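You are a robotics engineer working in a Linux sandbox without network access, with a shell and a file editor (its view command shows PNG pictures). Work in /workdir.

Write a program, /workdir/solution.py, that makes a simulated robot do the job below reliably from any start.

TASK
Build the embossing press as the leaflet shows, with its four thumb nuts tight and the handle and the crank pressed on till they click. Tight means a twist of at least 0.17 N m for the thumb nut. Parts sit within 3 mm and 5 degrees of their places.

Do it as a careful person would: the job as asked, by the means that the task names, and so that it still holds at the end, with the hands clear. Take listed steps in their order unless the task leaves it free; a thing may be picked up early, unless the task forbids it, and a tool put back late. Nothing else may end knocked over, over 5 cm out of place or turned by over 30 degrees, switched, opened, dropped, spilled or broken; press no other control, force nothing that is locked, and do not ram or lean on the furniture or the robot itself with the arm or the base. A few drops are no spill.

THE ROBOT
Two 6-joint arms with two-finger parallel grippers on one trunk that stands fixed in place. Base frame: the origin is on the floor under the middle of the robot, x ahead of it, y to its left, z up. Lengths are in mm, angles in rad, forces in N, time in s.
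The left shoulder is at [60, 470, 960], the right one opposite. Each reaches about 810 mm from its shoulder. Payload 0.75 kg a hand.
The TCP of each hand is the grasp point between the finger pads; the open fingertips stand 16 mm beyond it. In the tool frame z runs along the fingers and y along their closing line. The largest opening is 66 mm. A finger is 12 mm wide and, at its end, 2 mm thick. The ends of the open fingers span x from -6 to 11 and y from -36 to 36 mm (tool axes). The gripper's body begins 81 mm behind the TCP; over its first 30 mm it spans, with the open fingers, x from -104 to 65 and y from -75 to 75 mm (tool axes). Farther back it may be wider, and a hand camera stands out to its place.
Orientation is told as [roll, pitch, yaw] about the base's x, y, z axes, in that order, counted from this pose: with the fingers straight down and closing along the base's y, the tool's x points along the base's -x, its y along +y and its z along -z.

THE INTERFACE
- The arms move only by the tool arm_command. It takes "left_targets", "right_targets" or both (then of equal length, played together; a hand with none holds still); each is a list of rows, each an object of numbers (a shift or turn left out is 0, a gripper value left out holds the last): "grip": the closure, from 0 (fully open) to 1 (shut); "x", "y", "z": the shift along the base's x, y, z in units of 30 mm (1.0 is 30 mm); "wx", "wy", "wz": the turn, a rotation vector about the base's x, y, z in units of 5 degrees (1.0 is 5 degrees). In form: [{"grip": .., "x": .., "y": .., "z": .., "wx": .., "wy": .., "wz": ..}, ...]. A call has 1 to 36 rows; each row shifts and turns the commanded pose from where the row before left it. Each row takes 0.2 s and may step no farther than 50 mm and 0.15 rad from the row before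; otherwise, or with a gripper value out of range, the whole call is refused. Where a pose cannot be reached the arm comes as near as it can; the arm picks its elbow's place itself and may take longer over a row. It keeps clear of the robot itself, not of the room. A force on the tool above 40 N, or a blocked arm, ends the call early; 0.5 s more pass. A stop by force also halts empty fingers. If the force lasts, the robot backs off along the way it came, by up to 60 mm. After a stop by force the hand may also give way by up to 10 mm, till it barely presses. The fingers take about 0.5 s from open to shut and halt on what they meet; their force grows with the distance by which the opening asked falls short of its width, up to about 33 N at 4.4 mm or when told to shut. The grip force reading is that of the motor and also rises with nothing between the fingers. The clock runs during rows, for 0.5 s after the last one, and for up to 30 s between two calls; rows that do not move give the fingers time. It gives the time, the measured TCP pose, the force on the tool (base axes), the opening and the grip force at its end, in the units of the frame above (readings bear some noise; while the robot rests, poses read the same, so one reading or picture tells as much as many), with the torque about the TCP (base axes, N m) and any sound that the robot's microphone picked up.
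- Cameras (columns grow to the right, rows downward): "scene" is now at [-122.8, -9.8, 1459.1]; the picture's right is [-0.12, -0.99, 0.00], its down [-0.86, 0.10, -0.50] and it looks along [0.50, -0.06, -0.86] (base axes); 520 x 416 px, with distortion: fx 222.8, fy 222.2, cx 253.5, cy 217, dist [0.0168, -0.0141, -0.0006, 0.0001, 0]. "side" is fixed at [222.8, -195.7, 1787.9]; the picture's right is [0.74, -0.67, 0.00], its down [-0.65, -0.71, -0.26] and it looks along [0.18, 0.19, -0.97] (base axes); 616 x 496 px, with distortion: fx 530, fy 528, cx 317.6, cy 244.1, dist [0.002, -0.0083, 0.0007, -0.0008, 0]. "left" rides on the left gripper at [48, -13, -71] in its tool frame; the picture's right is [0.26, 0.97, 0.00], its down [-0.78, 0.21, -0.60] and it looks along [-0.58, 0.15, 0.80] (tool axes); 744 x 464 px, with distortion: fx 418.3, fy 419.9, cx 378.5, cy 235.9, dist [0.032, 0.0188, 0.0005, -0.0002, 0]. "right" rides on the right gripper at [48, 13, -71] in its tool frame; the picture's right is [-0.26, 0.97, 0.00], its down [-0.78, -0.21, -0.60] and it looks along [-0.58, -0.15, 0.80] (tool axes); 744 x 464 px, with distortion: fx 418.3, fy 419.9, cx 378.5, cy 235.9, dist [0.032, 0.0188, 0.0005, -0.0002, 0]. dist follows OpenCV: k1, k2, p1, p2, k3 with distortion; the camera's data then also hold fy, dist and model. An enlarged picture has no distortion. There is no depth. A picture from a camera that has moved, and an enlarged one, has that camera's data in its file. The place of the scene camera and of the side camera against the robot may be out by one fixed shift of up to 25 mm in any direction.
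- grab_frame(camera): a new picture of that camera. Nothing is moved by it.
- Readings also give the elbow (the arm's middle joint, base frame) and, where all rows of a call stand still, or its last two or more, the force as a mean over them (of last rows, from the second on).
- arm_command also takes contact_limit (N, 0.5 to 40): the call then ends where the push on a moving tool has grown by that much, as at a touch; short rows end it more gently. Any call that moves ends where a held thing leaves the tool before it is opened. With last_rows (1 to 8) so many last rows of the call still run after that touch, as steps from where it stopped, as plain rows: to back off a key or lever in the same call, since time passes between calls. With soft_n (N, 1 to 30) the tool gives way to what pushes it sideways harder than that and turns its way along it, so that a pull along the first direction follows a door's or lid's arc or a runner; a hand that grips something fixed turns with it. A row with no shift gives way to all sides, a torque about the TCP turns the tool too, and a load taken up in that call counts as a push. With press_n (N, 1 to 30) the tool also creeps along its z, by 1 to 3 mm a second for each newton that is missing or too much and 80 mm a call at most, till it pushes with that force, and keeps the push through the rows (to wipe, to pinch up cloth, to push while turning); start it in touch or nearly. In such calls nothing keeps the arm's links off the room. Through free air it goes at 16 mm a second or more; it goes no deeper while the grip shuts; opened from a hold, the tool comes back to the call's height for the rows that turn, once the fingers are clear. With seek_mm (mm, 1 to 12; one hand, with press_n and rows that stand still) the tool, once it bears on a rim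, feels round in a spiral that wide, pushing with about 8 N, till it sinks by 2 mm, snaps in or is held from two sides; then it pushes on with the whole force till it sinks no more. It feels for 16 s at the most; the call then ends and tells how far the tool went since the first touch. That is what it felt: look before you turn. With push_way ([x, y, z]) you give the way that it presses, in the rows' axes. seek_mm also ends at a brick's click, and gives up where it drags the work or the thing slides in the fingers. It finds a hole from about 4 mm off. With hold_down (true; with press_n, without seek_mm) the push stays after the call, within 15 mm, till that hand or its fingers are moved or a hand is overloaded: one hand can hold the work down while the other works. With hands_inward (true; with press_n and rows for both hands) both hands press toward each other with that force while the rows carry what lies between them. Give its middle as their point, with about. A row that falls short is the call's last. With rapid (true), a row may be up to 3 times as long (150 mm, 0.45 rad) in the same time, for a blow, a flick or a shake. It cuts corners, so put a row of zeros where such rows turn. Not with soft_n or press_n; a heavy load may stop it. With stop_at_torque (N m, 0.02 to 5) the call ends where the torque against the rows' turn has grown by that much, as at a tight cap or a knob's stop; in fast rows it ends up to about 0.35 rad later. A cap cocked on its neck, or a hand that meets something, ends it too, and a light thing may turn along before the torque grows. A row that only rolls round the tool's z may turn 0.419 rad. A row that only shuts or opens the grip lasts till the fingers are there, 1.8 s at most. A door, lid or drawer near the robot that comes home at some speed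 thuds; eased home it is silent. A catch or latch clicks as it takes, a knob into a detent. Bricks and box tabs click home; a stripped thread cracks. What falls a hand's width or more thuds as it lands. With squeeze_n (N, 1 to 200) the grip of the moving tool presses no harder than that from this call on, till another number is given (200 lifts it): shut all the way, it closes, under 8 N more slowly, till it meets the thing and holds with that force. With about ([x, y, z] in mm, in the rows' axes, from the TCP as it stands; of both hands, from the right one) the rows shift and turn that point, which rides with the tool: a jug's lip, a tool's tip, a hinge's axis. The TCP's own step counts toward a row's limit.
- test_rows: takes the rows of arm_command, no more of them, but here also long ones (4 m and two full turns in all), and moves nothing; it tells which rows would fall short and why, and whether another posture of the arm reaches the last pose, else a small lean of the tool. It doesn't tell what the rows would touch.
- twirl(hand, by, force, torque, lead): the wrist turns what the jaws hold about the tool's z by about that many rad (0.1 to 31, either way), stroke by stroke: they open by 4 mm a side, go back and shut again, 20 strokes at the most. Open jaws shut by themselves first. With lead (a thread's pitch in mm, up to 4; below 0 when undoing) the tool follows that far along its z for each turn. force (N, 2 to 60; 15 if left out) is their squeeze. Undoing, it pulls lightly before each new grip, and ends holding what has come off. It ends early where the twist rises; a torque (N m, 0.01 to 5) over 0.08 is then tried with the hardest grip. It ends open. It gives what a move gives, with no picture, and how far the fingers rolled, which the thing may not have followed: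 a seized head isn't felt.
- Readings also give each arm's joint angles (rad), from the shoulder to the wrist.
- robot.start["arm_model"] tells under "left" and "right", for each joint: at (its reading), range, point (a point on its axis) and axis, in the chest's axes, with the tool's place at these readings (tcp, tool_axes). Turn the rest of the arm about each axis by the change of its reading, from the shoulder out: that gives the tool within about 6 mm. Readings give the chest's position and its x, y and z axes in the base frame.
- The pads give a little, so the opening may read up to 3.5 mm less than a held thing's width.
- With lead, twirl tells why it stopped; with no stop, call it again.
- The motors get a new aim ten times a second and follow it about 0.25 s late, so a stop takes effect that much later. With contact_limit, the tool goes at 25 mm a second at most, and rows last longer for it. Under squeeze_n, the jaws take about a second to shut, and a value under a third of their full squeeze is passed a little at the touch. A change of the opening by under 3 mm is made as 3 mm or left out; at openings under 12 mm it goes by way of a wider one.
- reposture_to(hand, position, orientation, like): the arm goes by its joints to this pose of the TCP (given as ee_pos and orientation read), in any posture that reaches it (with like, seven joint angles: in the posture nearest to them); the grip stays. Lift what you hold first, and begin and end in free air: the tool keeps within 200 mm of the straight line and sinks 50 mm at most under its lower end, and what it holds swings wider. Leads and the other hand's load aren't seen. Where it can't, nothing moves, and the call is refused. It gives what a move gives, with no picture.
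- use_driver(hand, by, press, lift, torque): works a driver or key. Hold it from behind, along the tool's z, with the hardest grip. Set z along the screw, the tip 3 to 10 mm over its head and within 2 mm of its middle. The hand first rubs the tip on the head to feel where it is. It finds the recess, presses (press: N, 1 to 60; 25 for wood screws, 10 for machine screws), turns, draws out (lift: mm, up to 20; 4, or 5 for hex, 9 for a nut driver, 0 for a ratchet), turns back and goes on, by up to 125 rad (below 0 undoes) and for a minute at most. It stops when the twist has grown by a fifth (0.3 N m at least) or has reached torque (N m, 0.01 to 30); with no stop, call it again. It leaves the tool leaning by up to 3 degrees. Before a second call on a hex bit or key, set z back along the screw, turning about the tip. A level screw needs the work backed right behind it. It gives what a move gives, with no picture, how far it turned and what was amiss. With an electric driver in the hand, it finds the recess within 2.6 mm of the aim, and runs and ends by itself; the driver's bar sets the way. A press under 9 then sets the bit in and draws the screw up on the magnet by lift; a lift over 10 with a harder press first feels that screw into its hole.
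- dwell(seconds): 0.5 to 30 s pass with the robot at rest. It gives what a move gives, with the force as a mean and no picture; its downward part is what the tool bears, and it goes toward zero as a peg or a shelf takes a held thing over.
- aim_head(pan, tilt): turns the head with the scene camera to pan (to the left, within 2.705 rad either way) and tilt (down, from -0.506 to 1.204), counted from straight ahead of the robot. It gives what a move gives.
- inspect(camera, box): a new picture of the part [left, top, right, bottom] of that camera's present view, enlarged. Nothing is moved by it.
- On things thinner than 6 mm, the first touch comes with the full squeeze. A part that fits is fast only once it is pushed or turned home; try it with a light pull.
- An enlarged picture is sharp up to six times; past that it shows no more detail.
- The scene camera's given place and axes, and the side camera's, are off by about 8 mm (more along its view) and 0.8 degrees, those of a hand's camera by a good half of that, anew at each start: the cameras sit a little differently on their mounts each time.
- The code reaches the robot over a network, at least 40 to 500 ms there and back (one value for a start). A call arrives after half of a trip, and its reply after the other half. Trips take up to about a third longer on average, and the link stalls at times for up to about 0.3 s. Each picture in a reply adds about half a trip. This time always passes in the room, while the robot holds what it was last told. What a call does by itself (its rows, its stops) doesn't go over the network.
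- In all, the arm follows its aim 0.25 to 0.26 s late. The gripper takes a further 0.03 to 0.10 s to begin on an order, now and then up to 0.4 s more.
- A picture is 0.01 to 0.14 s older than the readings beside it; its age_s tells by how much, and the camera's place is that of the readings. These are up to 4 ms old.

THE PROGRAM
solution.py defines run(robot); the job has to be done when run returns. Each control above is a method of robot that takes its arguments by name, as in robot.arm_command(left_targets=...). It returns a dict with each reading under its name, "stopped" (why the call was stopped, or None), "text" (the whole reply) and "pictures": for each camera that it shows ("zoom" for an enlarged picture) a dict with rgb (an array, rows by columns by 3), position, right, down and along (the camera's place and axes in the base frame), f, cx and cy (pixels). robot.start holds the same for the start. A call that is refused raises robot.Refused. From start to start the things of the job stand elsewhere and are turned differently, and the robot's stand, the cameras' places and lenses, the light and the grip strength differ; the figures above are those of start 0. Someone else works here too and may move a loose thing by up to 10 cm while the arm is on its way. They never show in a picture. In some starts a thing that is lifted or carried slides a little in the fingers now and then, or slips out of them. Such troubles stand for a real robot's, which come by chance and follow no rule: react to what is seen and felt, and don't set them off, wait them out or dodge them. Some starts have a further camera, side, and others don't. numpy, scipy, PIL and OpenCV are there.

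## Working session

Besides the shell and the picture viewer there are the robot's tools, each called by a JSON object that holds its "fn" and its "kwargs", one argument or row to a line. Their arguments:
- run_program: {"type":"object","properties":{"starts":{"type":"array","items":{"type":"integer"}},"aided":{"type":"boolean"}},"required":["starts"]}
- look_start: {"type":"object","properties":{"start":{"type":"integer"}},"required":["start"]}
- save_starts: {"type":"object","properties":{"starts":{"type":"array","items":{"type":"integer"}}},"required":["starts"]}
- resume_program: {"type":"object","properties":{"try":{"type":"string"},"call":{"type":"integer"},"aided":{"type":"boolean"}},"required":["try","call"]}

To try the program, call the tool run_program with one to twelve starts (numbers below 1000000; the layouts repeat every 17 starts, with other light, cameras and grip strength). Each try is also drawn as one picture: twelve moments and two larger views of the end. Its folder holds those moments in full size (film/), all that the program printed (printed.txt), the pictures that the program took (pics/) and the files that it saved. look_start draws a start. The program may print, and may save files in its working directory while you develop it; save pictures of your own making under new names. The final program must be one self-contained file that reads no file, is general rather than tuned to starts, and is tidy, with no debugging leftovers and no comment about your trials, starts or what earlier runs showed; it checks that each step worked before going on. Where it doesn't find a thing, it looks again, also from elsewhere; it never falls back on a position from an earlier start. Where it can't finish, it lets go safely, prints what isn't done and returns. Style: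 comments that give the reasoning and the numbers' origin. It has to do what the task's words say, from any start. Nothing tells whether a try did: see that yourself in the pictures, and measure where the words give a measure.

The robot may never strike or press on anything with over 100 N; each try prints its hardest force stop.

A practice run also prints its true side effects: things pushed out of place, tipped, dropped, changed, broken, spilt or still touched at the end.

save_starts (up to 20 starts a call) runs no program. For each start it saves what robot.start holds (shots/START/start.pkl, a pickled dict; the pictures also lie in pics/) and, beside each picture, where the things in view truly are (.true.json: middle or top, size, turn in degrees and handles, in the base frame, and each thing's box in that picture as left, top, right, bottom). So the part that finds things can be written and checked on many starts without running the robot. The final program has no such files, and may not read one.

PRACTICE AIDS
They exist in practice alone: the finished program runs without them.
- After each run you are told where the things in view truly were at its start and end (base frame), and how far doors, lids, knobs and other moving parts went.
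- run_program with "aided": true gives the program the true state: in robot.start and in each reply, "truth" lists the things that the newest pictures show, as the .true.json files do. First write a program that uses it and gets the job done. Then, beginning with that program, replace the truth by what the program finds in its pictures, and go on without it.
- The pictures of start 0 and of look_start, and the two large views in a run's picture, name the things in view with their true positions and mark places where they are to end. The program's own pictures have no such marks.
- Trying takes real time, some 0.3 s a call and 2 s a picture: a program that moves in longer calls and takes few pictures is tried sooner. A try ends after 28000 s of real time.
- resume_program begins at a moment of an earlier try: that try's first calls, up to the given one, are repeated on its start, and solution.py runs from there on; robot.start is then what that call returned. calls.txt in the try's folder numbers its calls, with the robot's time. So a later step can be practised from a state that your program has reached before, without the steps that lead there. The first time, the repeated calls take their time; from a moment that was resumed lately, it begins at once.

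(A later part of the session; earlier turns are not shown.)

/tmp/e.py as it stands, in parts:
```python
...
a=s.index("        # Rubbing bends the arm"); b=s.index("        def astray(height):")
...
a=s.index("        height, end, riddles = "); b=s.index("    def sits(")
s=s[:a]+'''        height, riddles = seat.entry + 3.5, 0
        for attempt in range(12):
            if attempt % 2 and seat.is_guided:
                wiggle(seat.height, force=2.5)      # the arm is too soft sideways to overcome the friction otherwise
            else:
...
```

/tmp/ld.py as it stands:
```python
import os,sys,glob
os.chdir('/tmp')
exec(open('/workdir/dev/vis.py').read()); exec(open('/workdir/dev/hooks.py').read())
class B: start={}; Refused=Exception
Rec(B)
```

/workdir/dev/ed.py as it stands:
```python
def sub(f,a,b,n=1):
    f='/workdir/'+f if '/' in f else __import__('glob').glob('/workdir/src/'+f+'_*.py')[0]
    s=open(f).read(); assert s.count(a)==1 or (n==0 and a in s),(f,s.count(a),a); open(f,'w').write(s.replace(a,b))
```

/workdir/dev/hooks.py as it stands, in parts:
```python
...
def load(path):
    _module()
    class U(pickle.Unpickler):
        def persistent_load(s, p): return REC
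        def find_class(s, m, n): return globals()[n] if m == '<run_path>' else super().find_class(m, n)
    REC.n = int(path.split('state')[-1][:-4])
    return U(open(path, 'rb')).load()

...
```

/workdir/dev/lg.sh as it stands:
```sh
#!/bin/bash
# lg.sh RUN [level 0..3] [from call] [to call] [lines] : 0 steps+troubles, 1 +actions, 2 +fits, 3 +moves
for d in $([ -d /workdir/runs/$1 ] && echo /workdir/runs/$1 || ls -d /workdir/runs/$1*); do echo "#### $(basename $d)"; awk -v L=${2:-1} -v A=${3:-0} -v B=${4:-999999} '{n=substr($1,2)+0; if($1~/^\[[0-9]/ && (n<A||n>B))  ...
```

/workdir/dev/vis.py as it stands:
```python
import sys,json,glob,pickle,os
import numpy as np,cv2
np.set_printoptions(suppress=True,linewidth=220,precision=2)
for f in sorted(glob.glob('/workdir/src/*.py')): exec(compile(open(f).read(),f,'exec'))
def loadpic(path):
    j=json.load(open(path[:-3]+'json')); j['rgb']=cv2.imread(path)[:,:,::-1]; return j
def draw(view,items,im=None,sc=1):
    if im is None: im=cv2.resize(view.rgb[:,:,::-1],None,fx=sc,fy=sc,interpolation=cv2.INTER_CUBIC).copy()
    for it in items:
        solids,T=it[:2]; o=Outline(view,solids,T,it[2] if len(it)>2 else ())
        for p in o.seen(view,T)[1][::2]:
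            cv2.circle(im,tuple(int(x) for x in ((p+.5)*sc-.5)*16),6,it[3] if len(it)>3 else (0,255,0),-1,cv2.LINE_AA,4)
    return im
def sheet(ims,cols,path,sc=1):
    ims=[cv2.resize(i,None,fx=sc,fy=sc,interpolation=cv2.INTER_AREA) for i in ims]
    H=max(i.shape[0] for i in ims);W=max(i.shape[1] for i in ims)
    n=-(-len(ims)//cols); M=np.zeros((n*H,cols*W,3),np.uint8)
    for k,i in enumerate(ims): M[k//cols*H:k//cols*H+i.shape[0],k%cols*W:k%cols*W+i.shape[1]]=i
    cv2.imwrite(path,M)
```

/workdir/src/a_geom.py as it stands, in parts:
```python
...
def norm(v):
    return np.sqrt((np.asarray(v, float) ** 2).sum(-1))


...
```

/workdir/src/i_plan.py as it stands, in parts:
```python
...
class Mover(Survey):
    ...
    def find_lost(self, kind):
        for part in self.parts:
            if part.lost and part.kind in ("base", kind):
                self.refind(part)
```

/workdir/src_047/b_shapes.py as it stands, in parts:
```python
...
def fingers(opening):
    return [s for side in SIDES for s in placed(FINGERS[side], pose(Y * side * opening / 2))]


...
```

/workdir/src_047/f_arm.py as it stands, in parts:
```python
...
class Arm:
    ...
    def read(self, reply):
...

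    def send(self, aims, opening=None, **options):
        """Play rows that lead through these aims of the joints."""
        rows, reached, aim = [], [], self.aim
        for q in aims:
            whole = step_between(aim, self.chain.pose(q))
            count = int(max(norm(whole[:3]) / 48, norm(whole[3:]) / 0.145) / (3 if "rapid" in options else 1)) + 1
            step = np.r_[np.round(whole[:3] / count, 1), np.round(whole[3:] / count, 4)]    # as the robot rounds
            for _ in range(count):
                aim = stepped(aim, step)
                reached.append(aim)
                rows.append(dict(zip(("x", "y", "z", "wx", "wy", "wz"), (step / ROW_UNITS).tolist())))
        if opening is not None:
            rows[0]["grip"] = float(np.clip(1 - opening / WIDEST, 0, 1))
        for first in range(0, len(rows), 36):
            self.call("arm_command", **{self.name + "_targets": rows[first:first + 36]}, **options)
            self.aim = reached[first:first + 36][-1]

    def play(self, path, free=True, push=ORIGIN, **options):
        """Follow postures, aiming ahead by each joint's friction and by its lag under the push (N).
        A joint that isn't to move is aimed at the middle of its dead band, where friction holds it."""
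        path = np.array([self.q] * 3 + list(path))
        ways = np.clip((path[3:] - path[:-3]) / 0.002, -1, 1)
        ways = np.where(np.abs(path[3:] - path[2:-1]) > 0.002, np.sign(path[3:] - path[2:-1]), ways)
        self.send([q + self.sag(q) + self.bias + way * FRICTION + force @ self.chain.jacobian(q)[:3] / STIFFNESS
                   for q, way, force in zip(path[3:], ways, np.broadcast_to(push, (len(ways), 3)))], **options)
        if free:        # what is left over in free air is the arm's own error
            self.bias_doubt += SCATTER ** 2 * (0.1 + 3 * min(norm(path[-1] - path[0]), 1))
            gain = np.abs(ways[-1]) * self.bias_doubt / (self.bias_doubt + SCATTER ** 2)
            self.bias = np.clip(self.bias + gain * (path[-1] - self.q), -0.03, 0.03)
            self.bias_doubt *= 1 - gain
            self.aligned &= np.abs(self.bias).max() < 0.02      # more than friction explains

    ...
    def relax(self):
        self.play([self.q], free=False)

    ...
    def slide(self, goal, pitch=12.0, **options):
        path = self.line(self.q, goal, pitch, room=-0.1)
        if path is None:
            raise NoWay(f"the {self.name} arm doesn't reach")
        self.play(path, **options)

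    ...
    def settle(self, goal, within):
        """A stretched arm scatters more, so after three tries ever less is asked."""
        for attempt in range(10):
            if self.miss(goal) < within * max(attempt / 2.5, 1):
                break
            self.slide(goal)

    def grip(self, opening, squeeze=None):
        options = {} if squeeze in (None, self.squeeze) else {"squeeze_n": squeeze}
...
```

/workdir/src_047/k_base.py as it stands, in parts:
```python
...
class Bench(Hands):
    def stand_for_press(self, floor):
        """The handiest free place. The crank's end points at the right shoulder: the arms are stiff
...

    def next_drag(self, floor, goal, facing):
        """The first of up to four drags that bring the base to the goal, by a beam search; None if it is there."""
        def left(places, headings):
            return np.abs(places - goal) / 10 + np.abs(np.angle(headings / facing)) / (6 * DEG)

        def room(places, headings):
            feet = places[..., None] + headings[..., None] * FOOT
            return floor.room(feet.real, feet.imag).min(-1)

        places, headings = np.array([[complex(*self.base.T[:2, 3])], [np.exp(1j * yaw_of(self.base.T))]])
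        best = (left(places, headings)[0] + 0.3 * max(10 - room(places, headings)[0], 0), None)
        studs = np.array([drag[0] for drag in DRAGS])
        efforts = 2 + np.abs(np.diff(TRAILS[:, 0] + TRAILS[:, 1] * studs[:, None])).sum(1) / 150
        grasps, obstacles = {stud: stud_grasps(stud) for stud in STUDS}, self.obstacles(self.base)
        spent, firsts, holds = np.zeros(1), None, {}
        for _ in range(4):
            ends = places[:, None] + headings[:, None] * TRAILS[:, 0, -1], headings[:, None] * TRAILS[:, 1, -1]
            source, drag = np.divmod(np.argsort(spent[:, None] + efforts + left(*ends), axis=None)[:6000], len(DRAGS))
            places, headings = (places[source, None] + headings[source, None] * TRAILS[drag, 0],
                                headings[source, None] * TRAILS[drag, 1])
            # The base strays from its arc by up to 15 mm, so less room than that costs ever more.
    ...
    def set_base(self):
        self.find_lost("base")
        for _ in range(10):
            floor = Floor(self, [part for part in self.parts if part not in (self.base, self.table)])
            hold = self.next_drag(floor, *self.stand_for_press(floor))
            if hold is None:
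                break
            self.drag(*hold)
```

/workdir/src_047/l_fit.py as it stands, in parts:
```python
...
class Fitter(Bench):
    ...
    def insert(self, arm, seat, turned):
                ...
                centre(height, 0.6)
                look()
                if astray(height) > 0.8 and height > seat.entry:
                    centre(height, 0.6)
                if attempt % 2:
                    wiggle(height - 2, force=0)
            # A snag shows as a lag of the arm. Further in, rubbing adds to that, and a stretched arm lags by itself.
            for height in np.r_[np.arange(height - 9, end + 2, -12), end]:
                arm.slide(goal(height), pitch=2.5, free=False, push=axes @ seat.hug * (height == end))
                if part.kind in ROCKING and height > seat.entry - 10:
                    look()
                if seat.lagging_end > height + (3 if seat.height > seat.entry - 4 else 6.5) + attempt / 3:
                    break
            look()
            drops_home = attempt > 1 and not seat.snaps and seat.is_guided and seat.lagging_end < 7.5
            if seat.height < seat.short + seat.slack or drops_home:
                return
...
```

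```bash
cd /workdir; dev/lg.sh 048_start29 3 1160 1275 150 | grep -v "mv l 1 \[" | cut -c1-120 | tail -75; cat src/e_belief.py src/g_sight.py
```

```text
#### 048_start29
[1160 1622s] mv l 1 free [2.1 1.2 2.6 0.1 0.1 0.1] F[-2 6 21] w35.2 tw -0.20
[1161 1622s] mv l 1 free [1.8 1.3 2.6 -0.4 -0.3 0] F[1 2 16] w35.0 tw -0.20
[1162 1623s] mv l 1 free [1.8 1.1 2.7 -0.2 -0.4 0] F[-4 10 19] w35.0 tw -0.19
[1163 1624s] mv l 1 free [1.9 1 2.7 -0.1 -0.3 0] F[-8 14 18] w35.0 tw -0.23
[1164 1625s] mv l 1 free [1.9 1.1 2.7 -0.1 -0.1 0.1] F[-5 10 20] w34.8 tw -0.20
[1165 1626s] mv l 1 free [1.9 1 2.7 -0 -0 0.1] F[-6 12 18] w34.8 tw -0.17
[1188 1648s] mv l 7 free [-4.8 -1.6 -12.4 0.7 0.5 0.6] F[0 1 2] w35.4 tw -0.01
[1189 1648s] fit r base q 0.88 n 153 d [0 -0.2 -0.1 -0 -0 -0.1]
[1190 1650s] mv l 2 free [-4.5 -2 2.8 0.4 0.1 0.3] F[-2 2 14] w35.2 tw 0.08
[1191 1650s] mv l 1 free [-4.3 -2.1 2.8 -0.2 -0.1 -0.1] F[-6 7 21] w35.2 tw 0.08
[1192 1651s] mv l 1 free [-4.1 -2.2 2.7 0.1 0.1 -0.1] F[-11 13 19] w35.0 tw 0.13
[1193 1652s] mv l 1 free [-2.6 -3.2 2.9 -0.1 -0.1 -0.9] F[-8 10 20] w35.2 tw -0.06
[1194 1653s] mv l 1 free [-2.3 -3.3 2.9 -0.3 -0.1 -1.1] F[-4 4 18] w35.2 tw -0.03
[1195 1654s] mv l 1 free [-2.3 -3.3 2.8 -0.5 -0.3 -0.9] F[-4 4 21] w35.2 tw -0.20
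[1196 1655s] mv l 1 free [-2.2 -3.4 2.8 -0.4 -0.2 -0.9] F[-10 10 19] w35.2 tw -0.13
[1197 1656s] mv l 1 free [-2.2 -3.3 2.9 -0.4 -0.2 -0.7] F[-7 7 17] w35.2 tw -0.06
[1198 1656s] mv l 1 free [-2.2 -3.3 2.8 -0.4 -0.2 -0.5] F[0 -2 21] w35.2 tw -0.16
[1199 1657s] mv l 1 free [-2.2 -3.4 2.8 -0.4 -0.2 -0.5] F[-4 3 20] w35.2 tw -0.11
[1200 1658s] mv l 1 free [-2.1 -3.4 2.9 -0.4 -0.2 -0.3] F[-8 5 18] w35.2 tw -0.10
[1202 1662s] mv l 3 [1.1 0.2 2.9 -0.5 -0.2 2.1] F[-4 2 22] w22.4 tw 0.17
[1205 1667s] mv l 6 free [3 7.2 -13 1.2 1.1 0.6] F[-4 5 2] w34.5 tw -0.01
[1206 1667s] fit r base q 0.88 n 153 d [0.1 0 -0 -0 -0 -0]
[1207 1668s] mv l 2 free [3.7 6 2.9 0.4 0.2 0.7] F[-5 6 11] w34.8 tw -0.11
[1208 1669s] mv l 1 free [5.2 2.9 2.9 -0.3 -0.2 0.1] F[-10 12 21] w34.8 tw -0.22
[1209 1670s] mv l 1 free [5.6 2.1 3 -0.5 -0.3 0.1] F[-6 8 20] w34.8 tw -0.20
[1210 1671s] mv l 1 free [5.4 2.1 3.1 -0.6 -0.4 0.1] F[-5 7 21] w34.3 tw -0.18
[1211 1672s] mv l 1 free [5.3 2.1 3.1 -0.4 -0.5 0.4] F[1 2 22] w34.3 tw -0.16
[1212 1672s] mv l 1 free [5.2 2.1 3.1 -0.3 -0.5 0.5] F[-2 5 19] w34.3 tw -0.13
[1213 1673s] mv l 1 free [5.1 2.1 3.2 -0.2 -0.5 0.8] F[-1 5 20] w34.1 tw -0.11
[1214 1674s] mv l 1 free [4.9 1.9 3.3 -0.4 -0.6 0.9] F[4 0 24] w34.1 tw -0.09
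[1215 1675s] mv l 1 free [4.9 1.9 3.2 -0.2 -0.4 0.9] F[3 4 21] w34.1 tw -0.06
[1216 1676s] mv l 1 free [4.6 2.1 3.3 -0.7 -0.7 0.9] F[6 -4 15] w34.1 tw -0.01
[1217 1677s] mv l 1 free [4.8 1.8 3.3 -0.3 -0.4 0.9] F[-2 8 16] w34.1 tw 0.01
[1240 1699s] mv l 7 free [-6.2 -1 -12.7 1 0.6 -0.4] F[6 -3 5] w35.4 tw 0.03
[1241 1699s] fit r base q 0.88 n 153 d [0.2 -0 -0 0 -0 -0]
[1242 1700s] mv l 2 free [-6.1 -1 3.2 0.6 0.2 -0.2] F[1 2 16] w35.4 tw 0.08
[1243 1701s] mv l 1 free [-4.4 -3.2 3.2 0 0.1 0.1] F[-8 12 19] w35.0 tw 0.14
[1244 1702s] mv l 1 free [-4.5 -3.1 3 -0 -0.1 0.1] F[-2 2 21] w35.0 tw 0.18
[1245 1703s] mv l 1 free [-4.4 -3.2 3 -0.1 -0.2 0.1] F[-7 9 22] w35.0 tw 0.17
[1246 1703s] mv l 1 free [-4.2 -3.2 3.1 0.1 0.3 0.1] F[-11 12 19] w34.8 tw 0.25
[1247 1704s] mv l 1 free [-4 -3.2 2.9 -0.3 -0.1 -0.4] F[-1 -1 15] w34.8 tw 0.12
[1248 1705s] mv l 1 free [-3.9 -3.3 2.9 -0.3 -0 -0.4] F[-9 10 20] w34.8 tw 0.16
[1249 1706s] mv l 1 free [-3.8 -3.3 2.9 -0.2 -0.1 -0.4] F[-12 12 20] w34.8 tw 0.13
[1250 1707s] mv l 1 free [-3.7 -3.3 2.9 -0.2 -0.1 -0.4] F[-8 8 21] w34.5 tw 0.17
[1251 1708s] mv l 1 free [-3.7 -3.3 2.8 -0.3 -0.1 -0.4] F[-6 4 23] w34.5 tw 0.19
[1252 1708s] mv l 1 free [-3.6 -3.3 2.8 -0.3 -0.1 -0.4] F[-8 6 21] w34.5 tw 0.14
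[1254 1712s] mv l 3 [0.3 -1.3 3.3 -0.8 -0.3 0.3] F[1 -4 17] w22.7 tw 0.13
[1255 1713s] mv l 3 [0.9 -1.1 3.3 -0.6 -0.1 -0.5] F[-8 7 18] w22.7 tw 0.08
[1256 1715s] mv l 3 [1 -1 3.5 -0.9 -0.2 2] F[-4 3 25] w22.7 tw 0.35
[1259 1721s] mv l 12 free [18.5 24.8 -14.9 2.1 1.1 0.2] F[-8 16 0] w34.3 tw -0.25
[1260 1721s] fit r base q 0.48 n 154 d [1.1 0.2 0.6 0.1 -0.1 -0.3]
[1260 1721s] fit r base q 0.90 n 152 d [3 -1.2 -0.1 -0 -0 -2]
[1261 1723s] mv l 7 free [22.3 22.4 2.8 0.3 0.6 1.3] F[-5 16 23] w34.5 tw -0.60
[1262 1725s] mv l 3 free [21.2 23.3 2.3 0.6 -0 0.9] F[-3 20 27] w34.1 tw -0.70
[1263 1726s] mv l 3 free [22.6 21.1 0.2 0.5 -0 1.1] F[-9 24 19] w34.1 tw -0.57
[1264 1727s] mv l 3 free [22.3 21.1 0.4 0.3 -0.3 2] F[-8 24 7] w33.9 tw -0.45
[1265 1728s] mv l 3 free [22.8 20.8 0.4 0.3 -0.1 2] F[-9 28 18] w33.9 tw -0.55
[1266 1730s] mv l 3 free [25 18.8 0.1 -0.3 -0.6 2.2] F[-7 25 11] w33.7 tw -0.50
[1267 1731s] mv l 3 free [24.9 19 0 -0.2 -0.6 2.7] F[-2 18 6] w33.7 tw -0.27
[1268 1732s] mv l 3 free [23.7 19.2 0.1 -0.4 -0.5 3.9] F[-0 14 5] w33.4 tw -0.16
[1269 1733s] mv l 3 free [23.9 19.1 0.1 -0.3 -0.4 3.4] F[0 15 12] w33.4 tw -0.10
[1270 1735s] mv l 3 free [24 19.1 0.1 -0.4 -0.3 3.4] F[3 11 12] w33.4 tw -0.12
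[1271 1736s] mv l 3 free [23.7 19.2 0 -0.5 -0.3 3.8] F[4 9 13] w33.2 tw -0.03
[1272 1737s] !! the fingers missed the nut @ screw_down
[1273 1738s] let_go left F[-7 16 6] w0.0


# ----------------------------------------------------------------------------------------------
# What is known about where things are: one Kalman filter over the arms' errors, the cameras'
# mounts and the parts' poses. So every look at a part also calibrates the arm that looks.
# ----------------------------------------------------------------------------------------------

def lever(offset):
    """Turns a step about one point into the same motion about the point that far from it."""
    A = np.eye(6)
    A[:3, 3:] = -skew(offset)
    return A


class Thing:
    """A part or a camera. Its pose is kept in the axes of its holder: an arm, a part, or the room."""

    def __init__(self, kind, local, holder=None):
        self.kind, self.local, self.holder = kind, local, holder
        self.solids = SHAPES.get(kind, [])
        self.slot, self.lost = None, False
        self.misses = 0     # how often in a row a hand has come for it in vain

    @property
    def frame(self):
        return np.eye(4) if self.holder is None else self.holder.T

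    @property
    def T(self):
        return self.frame @ self.local

    @property
    def body(self):
        return placed(self.solids, self.T)

    @property
    def corners(self):
        return apply(self.T, corners_of(self.solids))

    @property
    def middle(self):
        return apply(self.T, middle_of(self.solids))

    def motion(self, point):
        return lever(point - self.T[:3, 3]) @ np.kron(np.eye(2), self.frame[:3, :3])

    def correct(self, step):
        self.local = stepped(self.local, step)


class Belief:
    def __init__(self):
        self.items = []
        self.cov = np.zeros((0, 0))

    def add(self, item, cov):
        item.slot = np.arange(len(cov)) + len(self.cov)
        self.cov = np.pad(self.cov, (0, len(cov)))
        self.items.append(item)
        self.loosen(item.slot, cov)
        return item

    def state(self):
        return self.cov.copy(), [dict(vars(item)) for item in self.items]

    def restore(self, state):
        self.cov = state[0].copy()
        for item, values in zip(self.items, state[1]):
            vars(item).update(values)

    def loosen(self, slot, cov):
        self.cov[np.ix_(slot, slot)] += cov

    def unsettle(self, thing, cov):
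        """The thing may have moved by about that much (room axes)."""
        self.loosen(thing.slot, in_axes(thing.frame.T, cov))

    def forget(self, slot, cov):
        self.cov[slot] = self.cov[:, slot] = 0
        self.loosen(slot, cov)

    def put(self, thing, T, cov, holder=None):
        """The thing is now at T, give or take cov (room axes), and moves with that holder."""
        thing.holder = holder
        thing.local = inv(thing.frame) @ T
        self.forget(thing.slot, in_axes(thing.frame.T, cov))

    def sensitivity(self, thing, other):
        """How the thing's pose, as seen from the other, changes with all the unknowns."""
        H = np.zeros((6, len(self.cov)))
        point = thing.T[:3, 3]
        for sign, link in ((1, thing), (-1, other)):
            while link is not None and link.slot is not None:
                H[:, link.slot] += sign * link.motion(point)
                link = link.holder
        return H

    def doubt(self, thing, other):
        H = self.sensitivity(thing, other)
        return H @ self.cov @ H.T + spread(0.02, 0.02, 0.01, 0.01)

    def learn(self, thing, camera, fit):
        """Take in a fit that was made with doubt(thing, camera) as its prior."""
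        H, doubt = self.sensitivity(thing, camera), self.doubt(thing, camera)
        gain = self.cov @ H.T @ np.linalg.inv(doubt)
        left = np.linalg.inv(np.linalg.inv(doubt) + fit.information)
        self.cov -= gain @ (doubt - left) @ gain.T
        self.cov = (self.cov + self.cov.T) / 2
        seen = inv(camera.T) @ fit.T
        for _ in range(2):      # the second round makes up for the first being linear
            change = gain @ step_between(thing.T, camera.T @ seen)
            self.cov += np.diag((0.05 * change) ** 2)
            for item in self.items:
                if change[item.slot].any():
                    item.correct(change[item.slot])


# ----------------------------------------------------------------------------------------------
# Looking at things.
# ----------------------------------------------------------------------------------------------

TABLE = 740.0       # heights count from the table's top; a different stand shows as an error of the arms
STILL = np.zeros((6, 6))
GROUND = ("table", "tray", "small parts' tray")
# A right fit finds about 90 % of a part's edges, and one on wood grain or on a neighbour up to 68 %.
# It takes 73 % to believe that a part has moved: less if its shape is less plain, more if little of it shows.
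CONVINCING = {"base": 0.62, "brass roller": 0.66, "guard": 0.68, "steel roller": 0.7, "crank": 0.7, "table": 0.55,
              "leaflet": 0.35}


class Camera(Thing):
    def __init__(self, robot, name, picture, local, holder=None):
        super().__init__(name, local, holder)
        self.robot = robot
        self.f, self.centre = picture["f"], np.array([picture["cx"], picture["cy"]])
        self.size = np.array(picture["rgb"].shape[1::-1])

    def look(self, points=None, margin=6.0):
        """An enlarged picture that holds the points with a margin (mm), or else the whole view."""
        low, high = np.zeros(2), self.size
        if points is not None:
            local = apply(inv(self.T), points)
            depth = np.maximum(local[:, 2:], 20)
            low = np.clip(self.centre + self.f * ((local[:, :2] - margin) / depth).min(0), 0, self.size)
            high = np.clip(self.centre + self.f * ((local[:, :2] + margin) / depth).max(0), 0, self.size)
        extent = self.size * np.clip(((high - low) / self.size).max(), 1 / 6, 1)    # sharp up to six times
        corner = np.clip((low + high - extent) / 2, 0, self.size - extent)
        reply = self.robot.inspect(camera=self.kind, box=[int(v) for v in np.r_[corner, corner + extent]])
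        view = View(reply["pictures"]["zoom"], self.T)
        view.camera = self
        return view


def near_sight(view, solids, corners):
    """Those solids that come near the line of sight to a shape with these corners."""
    middle = corners.mean(0)
    reach = norm(corners - middle).max() + 15
    sight = np.linspace(view.eye, middle, 40)
    return [s for s in solids if norm(sight - s.middle).min() < reach + s.reach]


class Sight:
    """The robot's arms and cameras, and the parts that it knows of."""

    def __init__(self, robot):
        self.robot, self.belief, self.parts = robot, Belief(), []
        self.arms = [Arm(robot, name, self.belief) for name in ("left", "right")]
        for arm, arm.other in zip(self.arms, self.arms[::-1]):
            picture = robot.start["pictures"][arm.name]
            mount = inv(arm.T) @ camera_pose(picture)
            arm.camera = self.belief.add(Camera(robot, arm.name, picture, mount, arm), spread(5, 5, 0.7, 0.7))
            arm.fingers = self.belief.add(Thing("fingers", np.eye(4), arm), spread(0.05, 0.05, 0.05, 0.05))

    def in_front(self, view, thing):
        """All that is known and could hide the thing from this view's camera."""
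        solids = [s for arm in self.arms if thing is not arm.fingers for s in placed(fingers(arm.opening), arm.T)]
        solids += [s for arm in self.arms if view.camera is not arm.camera for s in placed(PALM, arm.T)]
        solids += [s for part in self.parts if part is not thing and part.kind not in GROUND for s in part.body]
        return [s for s in solids if (s.middle - view.eye) @ view.T[:3, 2] > 15]

    def screens(self, view, thing):
        return near_sight(view, self.in_front(view, thing), thing.corners)

    def fit(self, view, thing):
        view.T = view.camera.T
        return locate(view, thing.solids, thing.T, self.belief.doubt(thing, view.camera), self.screens(view, thing))

    def see_fingers(self, arm, view):
        """Learn where the hand's camera sits from its dark fingers against a bright wall; gives the misfit (pixels).
        So near the lens they show up to 70 pixels off, so their ends are first drawn onto the silhouette."""
        arm.fingers.solids = fingers(arm.opening)
        grey = cv2.GaussianBlur(cv2.cvtColor(view.rgb, cv2.COLOR_RGB2GRAY), (0, 0), 1)
        _, patches, sizes, _ = cv2.connectedComponentsWithStats(cv2.threshold(grey, 0, 1, cv2.THRESH_OTSU)[1])
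        wall = (patches == 1 + sizes[1:, cv2.CC_STAT_AREA].argmax()).astype(np.uint8)
        beside = cv2.distanceTransform(wall, cv2.DIST_L2, 5) - cv2.distanceTransform(1 - wall, cv2.DIST_L2, 5)
        outline = Outline(view, arm.fingers.solids, arm.T)
        ends = apply(arm.T, outline.points[outline.expected.any(1) & (outline.points[:, 2] > -5)])

        def misfit(shift):
            return map_coordinates(beside, view.project(ends + shift).T[::-1], float, order=1, mode="nearest")

        guess = shifted(arm.T, least_squares(misfit, ORIGIN, loss="soft_l1", f_scale=3).x)
        doubt = self.belief.doubt(arm.fingers, arm.camera)
        fit = refine(view, arm.fingers.solids, guess, arm.T, doubt, doubt=spread(0.5, 0.5, 0.7, 0.7))
        self.belief.learn(arm.fingers, arm.camera, fit)
        view.T = arm.camera.T
        return np.abs(misfit(ORIGIN)).mean()

    def glance(self, camera, thing, *moves):
        return self.see([camera.look(thing.corners, 15)], thing, *moves)

    def see(self, views, thing, *moves, mover=None):
        """Find the thing near where it should be, and learn from that. Tells whether it is there.

        The moves are covariances of ever larger shifts that it (or the mover that carries it) may
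        have made. The next one is tried unless every view that shows enough of it fits well, and
        the outcome that the views together support best is kept.
        """
        before = after = self.belief.state()
        best, convincing = 0.0, CONVINCING.get(thing.kind, 0.73)
        for move, order in itertools.product(moves or [STILL], itertools.permutations(views)):
            self.belief.restore(before)
            self.belief.unsettle(mover or thing, move)
            expected, support, content = thing.corners, 0.0, True
            for view in order:
                fit = self.fit(view, thing)
                is_far = norm(apply(fit.T, corners_of(thing.solids)) - expected).max() > 3
                if fit.quality > (convincing + 0.15 * (len(fit.hits) < 70) if is_far else min(convincing, 0.57)):
                    self.belief.learn(thing, view.camera, fit)
                    support += fit.quality
                content &= fit.quality > convincing + 0.08 or len(fit.hits) < 40
            if support > best + 0.05:
                best, after = support, self.belief.state()
            if content:
                break
        self.belief.restore(after)
        return best > 0
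```

```bash
cd /workdir; cat > /tmp/mount.py <<'E'
exec(open('/tmp/ld.py').read())
import sys
for run in sys.argv[1:]:
    fs=sorted(glob.glob('/workdir/runs/%s/state*.pkl'%run), key=lambda f:int(f.split('state')[-1][:-4]))
    print(run)
    for f in fs[:2]+fs[2::6]+fs[-1:]:
        J=load(f)
        print(' ',f.split('state')[-1][:-4], *[ (a.camera.local[:3,3]).round(1) for a in J.arms], *[a.fingers.local[:3,3].round(2) for a in J.arms])
E
python /tmp/mount.py 048_start29 048_start24; cat dev/tfing.py; python dev/tfing.py 2>&1 | tail -26
```

```text
048_start29
  22 [ 49.4  -9.4 -72.3] [ 46.9  11.3 -74.3] [-0. -0.  0.] [0. 0. 0.]
  36 [ 49.3  -9.4 -72.4] [ 46.9  11.3 -74.3] [ 0. -0. -0.] [-0.  0.  0.]
  99 [ 49.3  -9.5 -72.4] [ 46.9  11.4 -74.3] [ 0. -0. -0.] [-0.  0.  0.]
  386 [ 49.6  -9.8 -72.5] [ 46.9  11.3 -74.3] [ 0.1 -0.  -0. ] [-0.  0.  0.]
  819 [ 49.8 -10.  -72.6] [ 46.9  11.4 -74.2] [ 0.1 -0.1 -0. ] [0. 0. 0.]
  1371 [ 50.4 -10.3 -73.3] [ 46.9  11.4 -74.3] [ 0.3 -0.1 -0.1] [0. 0. 0.]
  1739 [ 50.5 -10.4 -73.3] [ 46.9  11.4 -74.3] [ 0.3 -0.2 -0.1] [0. 0. 0.]
  1834 [ 50.5 -10.4 -73.4] [ 46.9  11.4 -74.3] [ 0.3 -0.2 -0.1] [0. 0. 0.]
048_start24
  22 [ 46.6 -12.4 -69.6] [ 51.   10.1 -77. ] [ 0.  0. -0.] [-0.  0.  0.]
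  36 [ 46.5 -12.4 -69.6] [ 51.   10.1 -77. ] [-0.  0.  0.] [-0.  0.  0.]
  243 [ 46.5 -12.4 -69.6] [ 51.   10.1 -77. ] [-0.  0.  0.] [-0.  0.  0.]
  480 [ 46.3 -12.6 -69.7] [ 51.   10.1 -77. ] [-0. -0.  0.] [-0.  0. -0.]
  729 [ 46.3 -12.7 -69.6] [ 51.   10.1 -77.1] [-0. -0.  0.] [-0.  0. -0.]
  1143 [ 46.3 -12.7 -69.6] [ 51.    9.9 -77.2] [-0. -0.  0.] [-0.  0. -0.]
  1567 [ 46.1 -12.6 -69.5] [ 51.   10.  -77.2] [-0.1 -0.   0. ] [-0.  0. -0.]
  1732 [ 46.1 -12.6 -69.5] [ 51.   10.  -77.2] [-0.1 -0.   0. ] [-0.  0. -0.]
exec(open('/workdir/dev/vis.py').read())
np.set_printoptions(precision=1)
class Bot:
    class Refused(Exception): pass
def silhouette(rgb):
    grey = cv2.GaussianBlur(cv2.cvtColor(rgb, cv2.COLOR_RGB2GRAY), (0, 0), 0.8)
    bright = cv2.threshold(grey, 0, 1, cv2.THRESH_OTSU)[1]
    _, labels, stats, _ = cv2.connectedComponentsWithStats(bright)
    wall = labels == 1 + stats[1:, cv2.CC_STAT_AREA].argmax()
    return cv2.cvtColor(np.where(wall, 200, 60).astype(np.uint8), cv2.COLOR_GRAY2RGB)
ims=[]
for n in sorted({int(os.path.basename(f).split('_')[0]) for f in glob.glob('dev/fing/*.png')}):
    b=Bot(); b.start=pickle.load(open('/workdir/shots/1/start.pkl','rb')); J=Job(b); o='%d '%n
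    for k,arm in enumerate(J.arms):
        l0=arm.camera.local; arm.camera.local=shifted(l0,np.random.randn(3)*float(os.environ.get('R',0)))
        for i,w in enumerate((65.8,20.)):
            p=loadpic('dev/fing/%d_%d.png'%(n,2*k+i)); v=View(p,arm.camera.T); v.camera=arm.camera
            arm.opening=w; q=J.see_fingers(arm,v)
            o+='%.2f %s '%(q,(arm.camera.local-l0)[:3,3])
            v.T=arm.camera.T
            if str(n) in sys.argv: ims.append(draw(v,[(arm.fingers.solids,arm.T)]))
        o+='| '
    print(o)
if ims: sheet(ims,4,'v/a.png',.5)
24 0.53 [-1.  -0.7  1.6] 0.85 [-0.9 -0.3  1.3] | 0.55 [ 3.3 -3.7 -4.9] 0.99 [ 3.3 -4.2 -5. ] | 
25 0.74 [ 0.2  0.2 -0.8] 1.09 [ 0.2  0.6 -0.9] | 0.83 [-0.1 -0.8 -6.1] 0.92 [-0.1 -1.2 -6.5] | 
26 0.58 [ 0.4 -7.  -3.7] 0.87 [ 0.3 -7.1 -3.6] | 0.52 [-3.6 -2.6  9.9] 0.72 [-3.6 -3.1  9.6] | 
27 0.63 [ 3.9 -4.6  4.1] 0.87 [ 3.9 -4.3  3.9] | 0.45 [ 2.8 -2.3  2.6] 0.75 [ 2.9 -2.7  2.4] | 
29 0.51 [ 4.4 -0.9 -8.7] 0.75 [ 4.5 -0.5 -9.1] | 0.46 [-0.7 -2.5 -2.3] 0.55 [-0.8 -2.6 -2.5] | 
34 0.49 [ 2.8  0.5 -6.2] 1.29 [ 2.9  0.9 -6.6] | 0.51 [ 5.1  0.4 -4.4] 0.76 [ 5.1 -0.1 -4.6] | 
35 0.54 [-2.6 -0.6  5.4] 1.06 [-2.7  0.   5.2] | 0.45 [ 4.6 -6.9 -1.3] 0.59 [ 4.5 -7.1 -1.4] | 
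36 0.59 [ 4.6 -1.1 -2. ] 0.84 [ 4.5 -0.8 -2.3] | 0.54 [-6.9 -5.8 10.1] 0.72 [-7.  -6.1  9.9] | 
38 0.48 [ 0.8 -0.7 -3.2] 1.04 [ 0.9 -0.3 -3.5] | 0.76 [  4.8  -4.  -11.3] 0.71 [  4.7  -4.2 -11.4] | 
45 0.51 [-2.9  1.7  8.7] 0.93 [-3.   2.2  8.5] | 0.62 [-6.8  0.2  2.9] 0.71 [-6.9 -0.1  2.8] | 
47 0.56 [12.2 -1.8 -4. ] 0.73 [12.2 -1.7 -4.2] | 0.57 [ 5.6 -1.4 -8.2] 0.71 [ 5.6 -1.6 -8.5] | 
48 0.53 [ 2.1 -4.4 -5.2] 1.07 [ 2.  -3.9 -5.3] | 0.50 [ 2.9 -3.6  5.3] 0.64 [ 2.9 -4.1  5.1] | 
```

```bash
cd /workdir; cat > /tmp/mount.py <<'E'
exec(open('/tmp/ld.py').read())
import sys
for run in sorted(glob.glob('/workdir/runs/048*')):
    fs=sorted(glob.glob(run+'/state*.pkl'), key=lambda f:int(f.split('state')[-1][:-4]))
    J=load(fs[1]); print(run[-2:], *[ (a.camera.local[:3,3]-(47.5,-12.1 if a.side>0 else 14.3,-70.9 if a.side>0 else -72)).round(1) for a in J.arms])
E
python /tmp/mount.py; cat src/i_plan.py
```

```text
24 [-1.  -0.3  1.3] [ 3.5 -4.2 -5. ]
25 [ 0.2  0.7 -1. ] [-0.  -1.3 -6.2]
26 [-1.1 -2.8  2. ] [-3.6 -3.3  9.8]
27 [ 4.1 -4.3  3.8] [ 3.1 -2.9  2.5]
29 [ 1.8  2.7 -1.5] [-0.6 -3.  -2.3]
34 [ 2.9  1.  -6.6] [ 5.3 -0.2 -4.7]
35 [-2.7 -0.1  5.4] [ 0.3 -7.5  8. ]
36 [ 4.6 -0.7 -2.2] [-4.  -6.9  1.9]
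38 [ 0.7 -0.4 -3.5] [-0.4  0.3  2. ]
45 [-2.9  2.2  8.4] [-6.8 -0.3  2.7]
47 [7.1 0.6 6.9] [0.5 1.  2.8]
48 [0.2 0.3 1.1] [ 3.  -4.1  5.2]


# ----------------------------------------------------------------------------------------------
# Moving about without touching anything, and finding places to look from.
# ----------------------------------------------------------------------------------------------

# The robot's own deck, its shoulders with the upper arms over them, and the wall on the right.
ROOM = [box((-200, 185), (-700, 700), (500, 835), "black", pitch=60),
        *[rod(Z, (60, side * 470, 0), (750, 1200), 65, "black", pitch=20) for side in SIDES],
        box((-200, 1000), (-900, -625), (500, 1600), "white", pitch=60)]
# A hand as a few balls (middle and radius), which is enough to keep the two arms apart.
HAND_BALLS = np.array([(3, 0, -10, 38), (0, 0, -55, 60), (0, 45, -100, 50), (0, -45, -100, 50), (-70, 0, -110, 55),
                       (45, 0, -90, 45), (0, 0, -160, 55)], float)
NUDGED, SHOVED = spread(0.4, 0.02, 0.02, 0.25), spread(3, 0.05, 0.05, 2.5)     # of a thing that stands level
NOWHERE = -1e4 * Z      # where a missing part is kept, out of everything's way


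def cloud(solids, every=1):
    """Balls (middle and radius) along the solids' edges and the rods' axes."""
    clouds = [solid.edges[::every, [0, 1, 2, 12]] for solid in solids]
    for solid, dots in zip(solids, clouds):
        if len(dots) and dots[-1, 3] > 3:       # so that they don't bulge out of a rod's ends
            dots[:, 3] = np.clip(depth_in([solid], dots[:, :3]), 0, dots[:, 3])
    return np.concatenate(clouds)


def gap(solids, T, points):
    """The least distance (negative: overlap) between solids at pose T and a cloud, up to 25 mm."""
    local, least = apply(inv(T), points[:, :3]), 25.0
    for solid in solids:
        near = ((local > solid.corners.min(0) - 40) & (local < solid.corners.max(0) + 40)).all(1)
        if near.any():
            least = min(least, (-depth_in([solid], local[near]) - points[near, 3]).min())
    return least


class Obstacles:
    def __init__(self, solids):
        self.solids, self.points = solids, cloud(solids, 2)
        self.lows, self.highs = (np.array([end(s.corners, 0) for s in solids]) for end in (np.min, np.max))

    def clearance(self, movers, T):
        """How near the movers, given in the axes of T, come to these solids or the table."""
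        points = cloud(movers, 2)
        points[:, :3] = apply(T, points[:, :3])
        low, high = points[:, :3].min(0) - 40, points[:, :3].max(0) + 40
        near = itertools.compress(self.solids, ((self.highs > low) & (self.lows < high)).all(1))
        return min(apply(T, corners_of(movers))[:, 2].min() - TABLE, gap(near, np.eye(4), points),
                   gap(movers, T, self.points[((self.points[:, :3] > low) & (self.points[:, :3] < high)).all(1)]))


def balls(arm, q):
    T, joints, _ = arm.chain.links(q + arm.zeros)
    limbs = np.r_[np.linspace(joints[1], joints[2], 5), np.linspace(joints[2], joints[4], 7)]
    return np.r_[np.c_[apply(T, HAND_BALLS[:, :3]), HAND_BALLS[:, 3]], np.c_[limbs, np.full(len(limbs), 55)]]


def apart(first, second):
    return (norm(first[:, None, :3] - second[:, :3]) - first[:, None, 3] - second[:, 3]).min()


def backed(T, distance):
    return T @ pose(-Z * distance)


def lean_of(T):
    return np.arccos(np.clip(-T[..., 2, 2], -1, 1))


def inward(arm, T):
    return unit((arm.chain.shoulder - apply(T, arm.chain.wrist_in_tool)) * (1, 1, 0))


def within_reach(arm, T):
    """The pose, moved toward the shoulder or away from it as far as is needed to reach it."""
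    poses = np.array([shifted(T, inward(arm, T) * d) for d in sorted(range(-100, 200, 10), key=abs)])
    return poses[np.argmax(arm.postures(poses)[1] > 0.02)]


def strain(q, room):
    """A cost for postures in which fine moves are poor: near an end, with the forearm rolled over or the wrist bent back."""
    cramped = 10 * np.maximum(0.3 - room, 0) + 40 * np.maximum(0.15 - room, 0)
    return np.where(room > 0.025, cramped + 2 * np.maximum(np.abs(q[..., 3]) - 1.6, 0) + 2 * (q[..., 4] < 0), np.inf)


def sweep(arm, start, end):
    """Postures that go by the joints from one posture to another, at some 170 mm a second."""
    far = norm(arm.chain.pose(end)[:3, 3] - arm.chain.pose(start)[:3, 3])
    return list(np.linspace(start, end, int(max(far / 35, np.abs(end - start).max() / 0.13)) + 2))


class Mover(Survey):
    def __init__(self, robot):
        super().__init__(robot)
        self.vouched = None     # the part that has just been found again
        self.chance = np.random.default_rng(0)

    def obstacles(self, *but):
        return Obstacles([s for part in self.parts if part not in (self.table, *but) for s in part.body] + ROOM)

    def route(self, arm, goal, opening):
        """The clearest way to the goal, and by how many mm it lacks room: direct if that is free,
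        else rising first and coming down at the end, else also drawing in toward the shoulder."""
        movers = fingers(opening) + PALM + (placed(arm.held.solids, arm.held.local) if arm.held else [])
        obstacles, others = self.obstacles(arm.held), balls(arm.other, arm.other.q)

        def room(q):
            return min(obstacles.clearance(movers, arm.pose_at(q)), apart(balls(arm, q), others))

        last = arm.postures(goal)[0]
        ends = [(arm.T[:3, 3], room(arm.q) - 1.5), (goal[:3, 3], room(last) - 1.5)]
        low, high = sorted((arm.T[2, 3], goal[2, 3]))
        best = (np.inf, None)

        def way_out(q, height, pull):
            T, path = arm.pose_at(q), [q]
            over = within_reach(arm, shifted(T, Z * (height - T[2, 3]))) if T[2, 3] < height else T
            inner = within_reach(arm, shifted(over, pull * inward(arm, over)))
            for start, end in ((T, over), (over, inner)):       # through a straight wrist, only the joints' way leads
                if norm(start[:3, 3] - end[:3, 3]) > 1 and arm.reaches(end, 0):
                    path += arm.line(path[-1], end, pitch=22) or sweep(arm, path[-1], arm.postures(end)[0])
            return path

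        for pull, height in itertools.product((0, 120, 240), (low, high + 25, high + 70, high + 120, high + 190)):
            up, down = way_out(arm.q, height, pull), way_out(last, height, pull)
            path, lack = up[1:-1] + sweep(arm, up[-1], down[-1]) + down[::-1], 0
            # A moving arm trails and cuts corners, so it wants 18 mm of room except near the two ends.
            for q in path:
                place = arm.pose_at(q)[:3, 3]
                lack = max(lack, min(18, *(slack + 0.15 * norm(place - end) for end, slack in ends)) - room(q))
                if lack >= best[0]:
                    break
            else:
                best = (lack, path)
            if lack == 0:
                break
        return best

    def travel(self, arm, goal, opening=None):
        """Bring the tool to a pose through free air; the other arm makes way if need be."""
        if not arm.reaches(goal, 0.0):
            raise NoWay(f"the {arm.name} arm doesn't reach")
        other, widest = arm.other, max(arm.opening, opening or 0)
        if apart(balls(arm, arm.postures(goal)[0]), balls(other, other.q)) < 15:
            self.park(other)
        lack, path = self.route(arm, goal, widest)
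        if lack > 6 and not other.busy and self.base is not None:
            arm.busy, was_busy = True, arm.busy
            with suppress(NoWay):
                self.park(other)
            arm.busy = was_busy
            lack, path = self.route(arm, goal, widest)
        if lack > 13:
            raise NoWay(f"the {arm.name} arm has no free way")
        arm.follow(path, opening)
        if not arm.aligned:
            arm.align()

    def park(self, arm):
        """Beside the head camera's view of the table, and high above all that is on it."""
        goal = pose((315, arm.side * 400, 1080), DOWN)
        if arm.busy:
            raise NoWay("the arms are in each other's way")
        if arm.miss(goal) > 20:
            self.travel(arm, goal)

    def eye_poses(self, arm, point):
        """Tool poses all round from which the hand's camera looks at the point between its open fingers."""
        rolls = np.array([turn(Z * roll * DEG) @ turn(-X * 0.15) @ inv(arm.camera.local) for roll in range(0, 360, 15)])
        for distance, elevation, azimuth in itertools.product((260, 320, 400), (22, 34, 48), range(0, 360, 15)):
            along = rot(Z * azimuth * DEG) @ rot(Y * elevation * DEG) @ X
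            right = unit(np.cross(along, Z))
            poses = pose(point - distance * along, np.c_[right, np.cross(along, right), along]) @ rolls
            costs = strain(*arm.postures(poses)) + 2 * lean_of(poses)
            if costs.min() < 2.6:
                yield poses[costs.argmin()]

    def watch(self, arm, point, things, facing, shun, anew):
        """Put the hand's camera where it sees most of the things, along the facing direction and across the
        other hand's line of sight (anew: also across its own), and clear of the other arm's coming postures."""
        other, camera = arm.other, arm.camera
        obstacles, hand = self.obstacles(), fingers(WIDEST) + PALM
        others = np.concatenate([balls(other, q) for q in (other.q, *shun)])
        scored = []
        for T in self.eye_poses(arm, point):
            q = arm.postures(T)[0]
            if T[2, 3] < TABLE + 60 or apart(balls(arm, q), others) < 30 or obstacles.clearance(hand, T) < 20:
                continue
            lens = Pinhole(T @ camera.local, camera.f, camera.centre, camera.size)
            sight = unit(point - lens.eye)
            score = (0.6 * abs(sight @ facing) - 0.5 * abs(sight @ unit(point - other.camera.T[:3, 3])) + 0.4 * sight[2]
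                     - 3 * anew * (sight @ unit(point - camera.T[:3, 3])) ** 2
                     - 0.04 * np.abs(q - arm.q).max() - norm(point - lens.eye) / 600)
            scored.append((score, T, lens))
        working = other.pose_at(shun[0])
        blinds = placed(fingers(other.opening) + PALM, working)
        screens = [blinds + [s for part in self.parts if part is not thing and part.kind not in GROUND for s in part.body]
                   for thing in things]
        things = [Thing(t.kind, working @ t.local) if t.holder is other else t for t in things]

        def worth(score, _, lens):
            shares = [len(Outline(lens, t.solids, t.T, near_sight(lens, s, t.corners), 10 ** 6).points) / len(cloud(t.solids))
                      for t, s in zip(things, screens)]
            return score + 2.5 * np.mean(np.sqrt(shares))

        for _, goal, _ in sorted(sorted(scored, key=lambda s: -s[0])[:30], key=lambda s: -worth(*s)):
            with suppress(NoWay):
                return self.travel(arm, goal, WIDEST)
        raise NoWay(f"the {arm.name} hand finds no place to look from")

    def look_down(self, arm, point, distance, roll=0.0, lean=0.0):
        """Put the hand's camera over the point, the hand leaning no more than its reach asks."""
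        outward = point - arm.chain.shoulder
        obstacles = self.obstacles()
        for angle in np.arange(lean, 1.2, 0.1):
            T = pose(axes=rot(Z * np.arctan2(outward[1], outward[0])) @ rot(-Y * angle) @ DOWN @ rot(Z * roll))
            T = shifted(T, point - apply(T @ arm.camera.local, distance * unit((0, -0.15, 1))))
            if arm.reaches(T, 0.15) and obstacles.clearance(fingers(WIDEST) + PALM, T) > 20:
                return self.travel(arm, T, WIDEST)
        raise NoWay(f"the {arm.name} hand finds no place to look from")

    def tiles(self):
        """The workplace in three overlapping pictures of about 1 mm a pixel."""
        return [self.head.look(np.array([(500, y + side * 285, TABLE) for side in SIDES])) for y in (270, -50, -370)]

    def place_camera(self, arm):
        """A right fit to the open fingers also fits them nearly shut; if it doesn't, another backdrop is tried."""
        for yaw, pitch in itertools.product((0, 0.4, -0.4), (1.1, 1.4)):
            self.travel(arm, pose((520, arm.side * 330, 1180), rot(yaw * Z) @ rot(-pitch * Y) @ DOWN))
            before = self.belief.state()
            for opening in (WIDEST, 20):
                arm.grip(opening)
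                misfit = self.see_fingers(arm, arm.camera.look())
            if misfit < 3:
                return
            self.belief.restore(before)
        raise Trouble(f"the {arm.name} hand's camera doesn't show its fingers")

    def survey(self):
        """Calibrate the hands' cameras, and find everything with the head's."""
        for arm in self.arms:
            arm.align()
            self.place_camera(arm)
            arm.grip(WIDEST)
            self.park(arm)
        self.robot.aim_head(pan=0.0, tilt=0.9)
        picture = self.robot.grab_frame(camera="scene")["pictures"]["scene"]
        self.head = self.belief.add(Camera(self.robot, "scene", picture, camera_pose(picture)), spread(14, 16, 0.6, 0.6))
        tiles, wide = self.tiles(), self.head.look(np.r_[WORKPLACE, WORKPLACE[2:] + Z * 300])
        for views in (tiles[1:2], tiles, [wide]):
            self.take_stock(views, {"base": 1})
        if not self.parts:
            raise Trouble("the base isn't in sight")
        self.base = self.parts[0]
        self.furniture(tiles, wide)
        for views, rests in ((tiles[::2], 1), (tiles, 5)):
            self.take_stock(views, KIT, rests)
        for kind, count in KIT.items():     # what is hidden now is looked for when its turn comes
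            for _ in range(count - len(self.of_kind(kind))):
                self.new_part(kind, shifted(self.trays[0].T, NOWHERE)).lost = True

    def calibrate(self):
        """Views of the base from several postures tell the joints' zero errors."""
        self.find_lost("base")
        for arm in self.arms:
            for roll, lean in ((0, 0), (1.2, 0.3), (-1.2, 0)):
                self.look_down(arm, apply(self.base.T, Z * 30), 290, roll, lean)
                self.check_base(arm)
            self.park(arm)

    def check_base(self, arm, *moves):
        if not self.see([arm.camera.look()], self.base, *moves):
            self.lose(self.base)

    def lose(self, part):
        part.lost = True
        raise Trouble(f"the {part.kind} isn't where it should be")

    def refind(self, part):
        """Look for a part that isn't where it was thought to be: round that place, then all over
        the table, then with the hands' cameras behind the press and the trays' tall parts."""
        for arm in self.arms:
            self.park(arm)
        was = np.r_[part.middle[:2], TABLE + 20]
        if part.misses > 1 or not (part.middle[2] > TABLE and self.glance(self.head, part, NUDGED)):
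            self.belief.put(part, pose(was + NOWHERE), np.eye(6))
            found = next((f for views in self.searching_views(was, part.misses)
                          for f in self.best_found(views, part.kind, 1, 5, part)), None)
            if found is None:
                raise Trouble(f"the {part.kind} is nowhere to be seen")
            self.adopt(part, *found)
        part.lost, self.vouched = False, part

    def searching_views(self, place, misses):
        def from_above(point):
            arm = min(self.arms, key=lambda a: norm(a.chain.shoulder - point) + 1000 * (a.held is not None))
            with suppress(Trouble):
                self.look_down(arm, point, 360, self.chance.uniform(-1, 1), self.chance.uniform(0, 0.5))
                yield [arm.camera.look()]

        if misses > 1:      # what the head's camera shows has misled already
            yield from from_above(place)
        for arm in self.arms:
            self.park(arm)
        yield [self.head.look(place[None], 130)]
        yield self.tiles()
        behind = [apply(tray_.T, (70, side * 70, 20)) for tray_ in self.trays for side in SIDES]
        for point in (place, np.r_[self.base.T[:2, 3] + (110, 0), TABLE], *behind):
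            yield from from_above(point)

    def find_lost(self, kind):
        for part in self.parts:
            if part.lost and part.kind in ("base", kind):
                self.refind(part)
```

```bash
cd /workdir; cat > /tmp/e1.py <<'E'
exec(open('/workdir/dev/ed.py').read())
sub('l','push=axes @ seat.hug * (height == end))','push=axes @ seat.hug * (height == end and seat.is_guided))')
sub('f','''        if free:        # what is left over in free air is the arm's own error
''','''        if free and not self.is_blocked:        # what is left over in free air is the arm's own error
''')
sub('f','''    def send(self, aims''','''    @property
    def is_blocked(self):
        return norm(self.force) > 16        # the joints' friction alone shows as up to 15 N

    def send(self, aims''')
sub('f','''            self.slide(goal)

    def grip''','''            if self.is_blocked:
                return self.relax()
            self.slide(goal)

    def grip''')
sub('k','def next_drag(self, floor, goal, facing):','def next_drag(self, floor, goal, facing, toll):')
sub('k','efforts = 2 + np.abs','efforts = toll + np.abs')
sub('k','''        self.find_lost("base")
        for _ in range(10):
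''','''        """Each drag has to gain more than the one before, so that the base isn't shunted for ever."""
        self.find_lost("base")
        for toll in np.arange(2, 12, 0.6):
''')
sub('k','self.next_drag(floor, *self.stand_for_press(floor))','self.next_drag(floor, *self.stand_for_press(floor), toll)')
E
python /tmp/e1.py; for r in runs/048*; do echo $r $(grep -h "  base \[" $r/log.txt | sed 's/.*base //' | tr -s ' ' | tr '\n' ';'); done | cut -c1-260; grep -h "mv . .* free" runs/048_start{24,25,27,34,45}/log.txt | sed 's/.* F\[//; s/\].*//' | python -c "
import sys,numpy as np
a=np.array([[float(x) for x in l.split()] for l in sys.stdin]); n=np.linalg.norm(a,axis=1); print(len(n),np.percentile(n,[50,90,97,99,99.7]),(n>16).sum())"
```

```text
runs/048_start24 [530.4 -69.9] 100;[440.2 37.8] 170;[447.8 -60.3] -142;[416.3 -32.6] -164;[417.7 -49.2] -155;[390.3 -7.7] -124;[463.4 -57.5] -83;[393.2 -3.4] -130;[459.5 -60.7] -87;[402.4 -7.1] -125;
runs/048_start25 [372.5 -18.1] -137;
runs/048_start26 [412.2 -57. ] -145;[380.2 -87.9] -137;
runs/048_start27 [350.1 -97.5] 136;[339. 6.8] -161;[475.4 18.8] 172;[362.8 -30.4] -146;[337.2 0.3] -120;[421. -23.5] -73;[351.1 -3.6] -115;
runs/048_start29 [383.4 1.7] -134;[366.4 -81.6] -125;[375.7 -21.2] -125;
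runs/048_start34 [484.9 -12.1] -37;[505.1 2.7] -50;[466.6 -4.1] -120;[418.7 -17. ] -130;
runs/048_start35 [493.3 -30.6] -141;[468.4 -67.8] -142;
runs/048_start36 [401.2 -91.6] -161;[364.6 -56.7] -130;
runs/048_start38 [380.2 -47.1] -139;[371.2 -72.3] -131;
runs/048_start45 [469.1 -88.5] 165;[448.1 6.8] -147;[534.4 -45.3] 179;[546.4 -65.5] -169;[446.6 -24.6] -133;[561.8 -89.5] 177;[444.3 -12.9] -147;[536.6 -94.9] 165;[448.5 -10.9] -141;[ 537.4 -101.5] 164;
runs/048_start47 [360.7 -69.2] -125;
runs/048_start48 [349.5 -35.1] -135;[374.9 -24.4] -123;
3748 [ 4.12310563  9.43398113 11.70469991 13.54942602 18.45533529] 20
```

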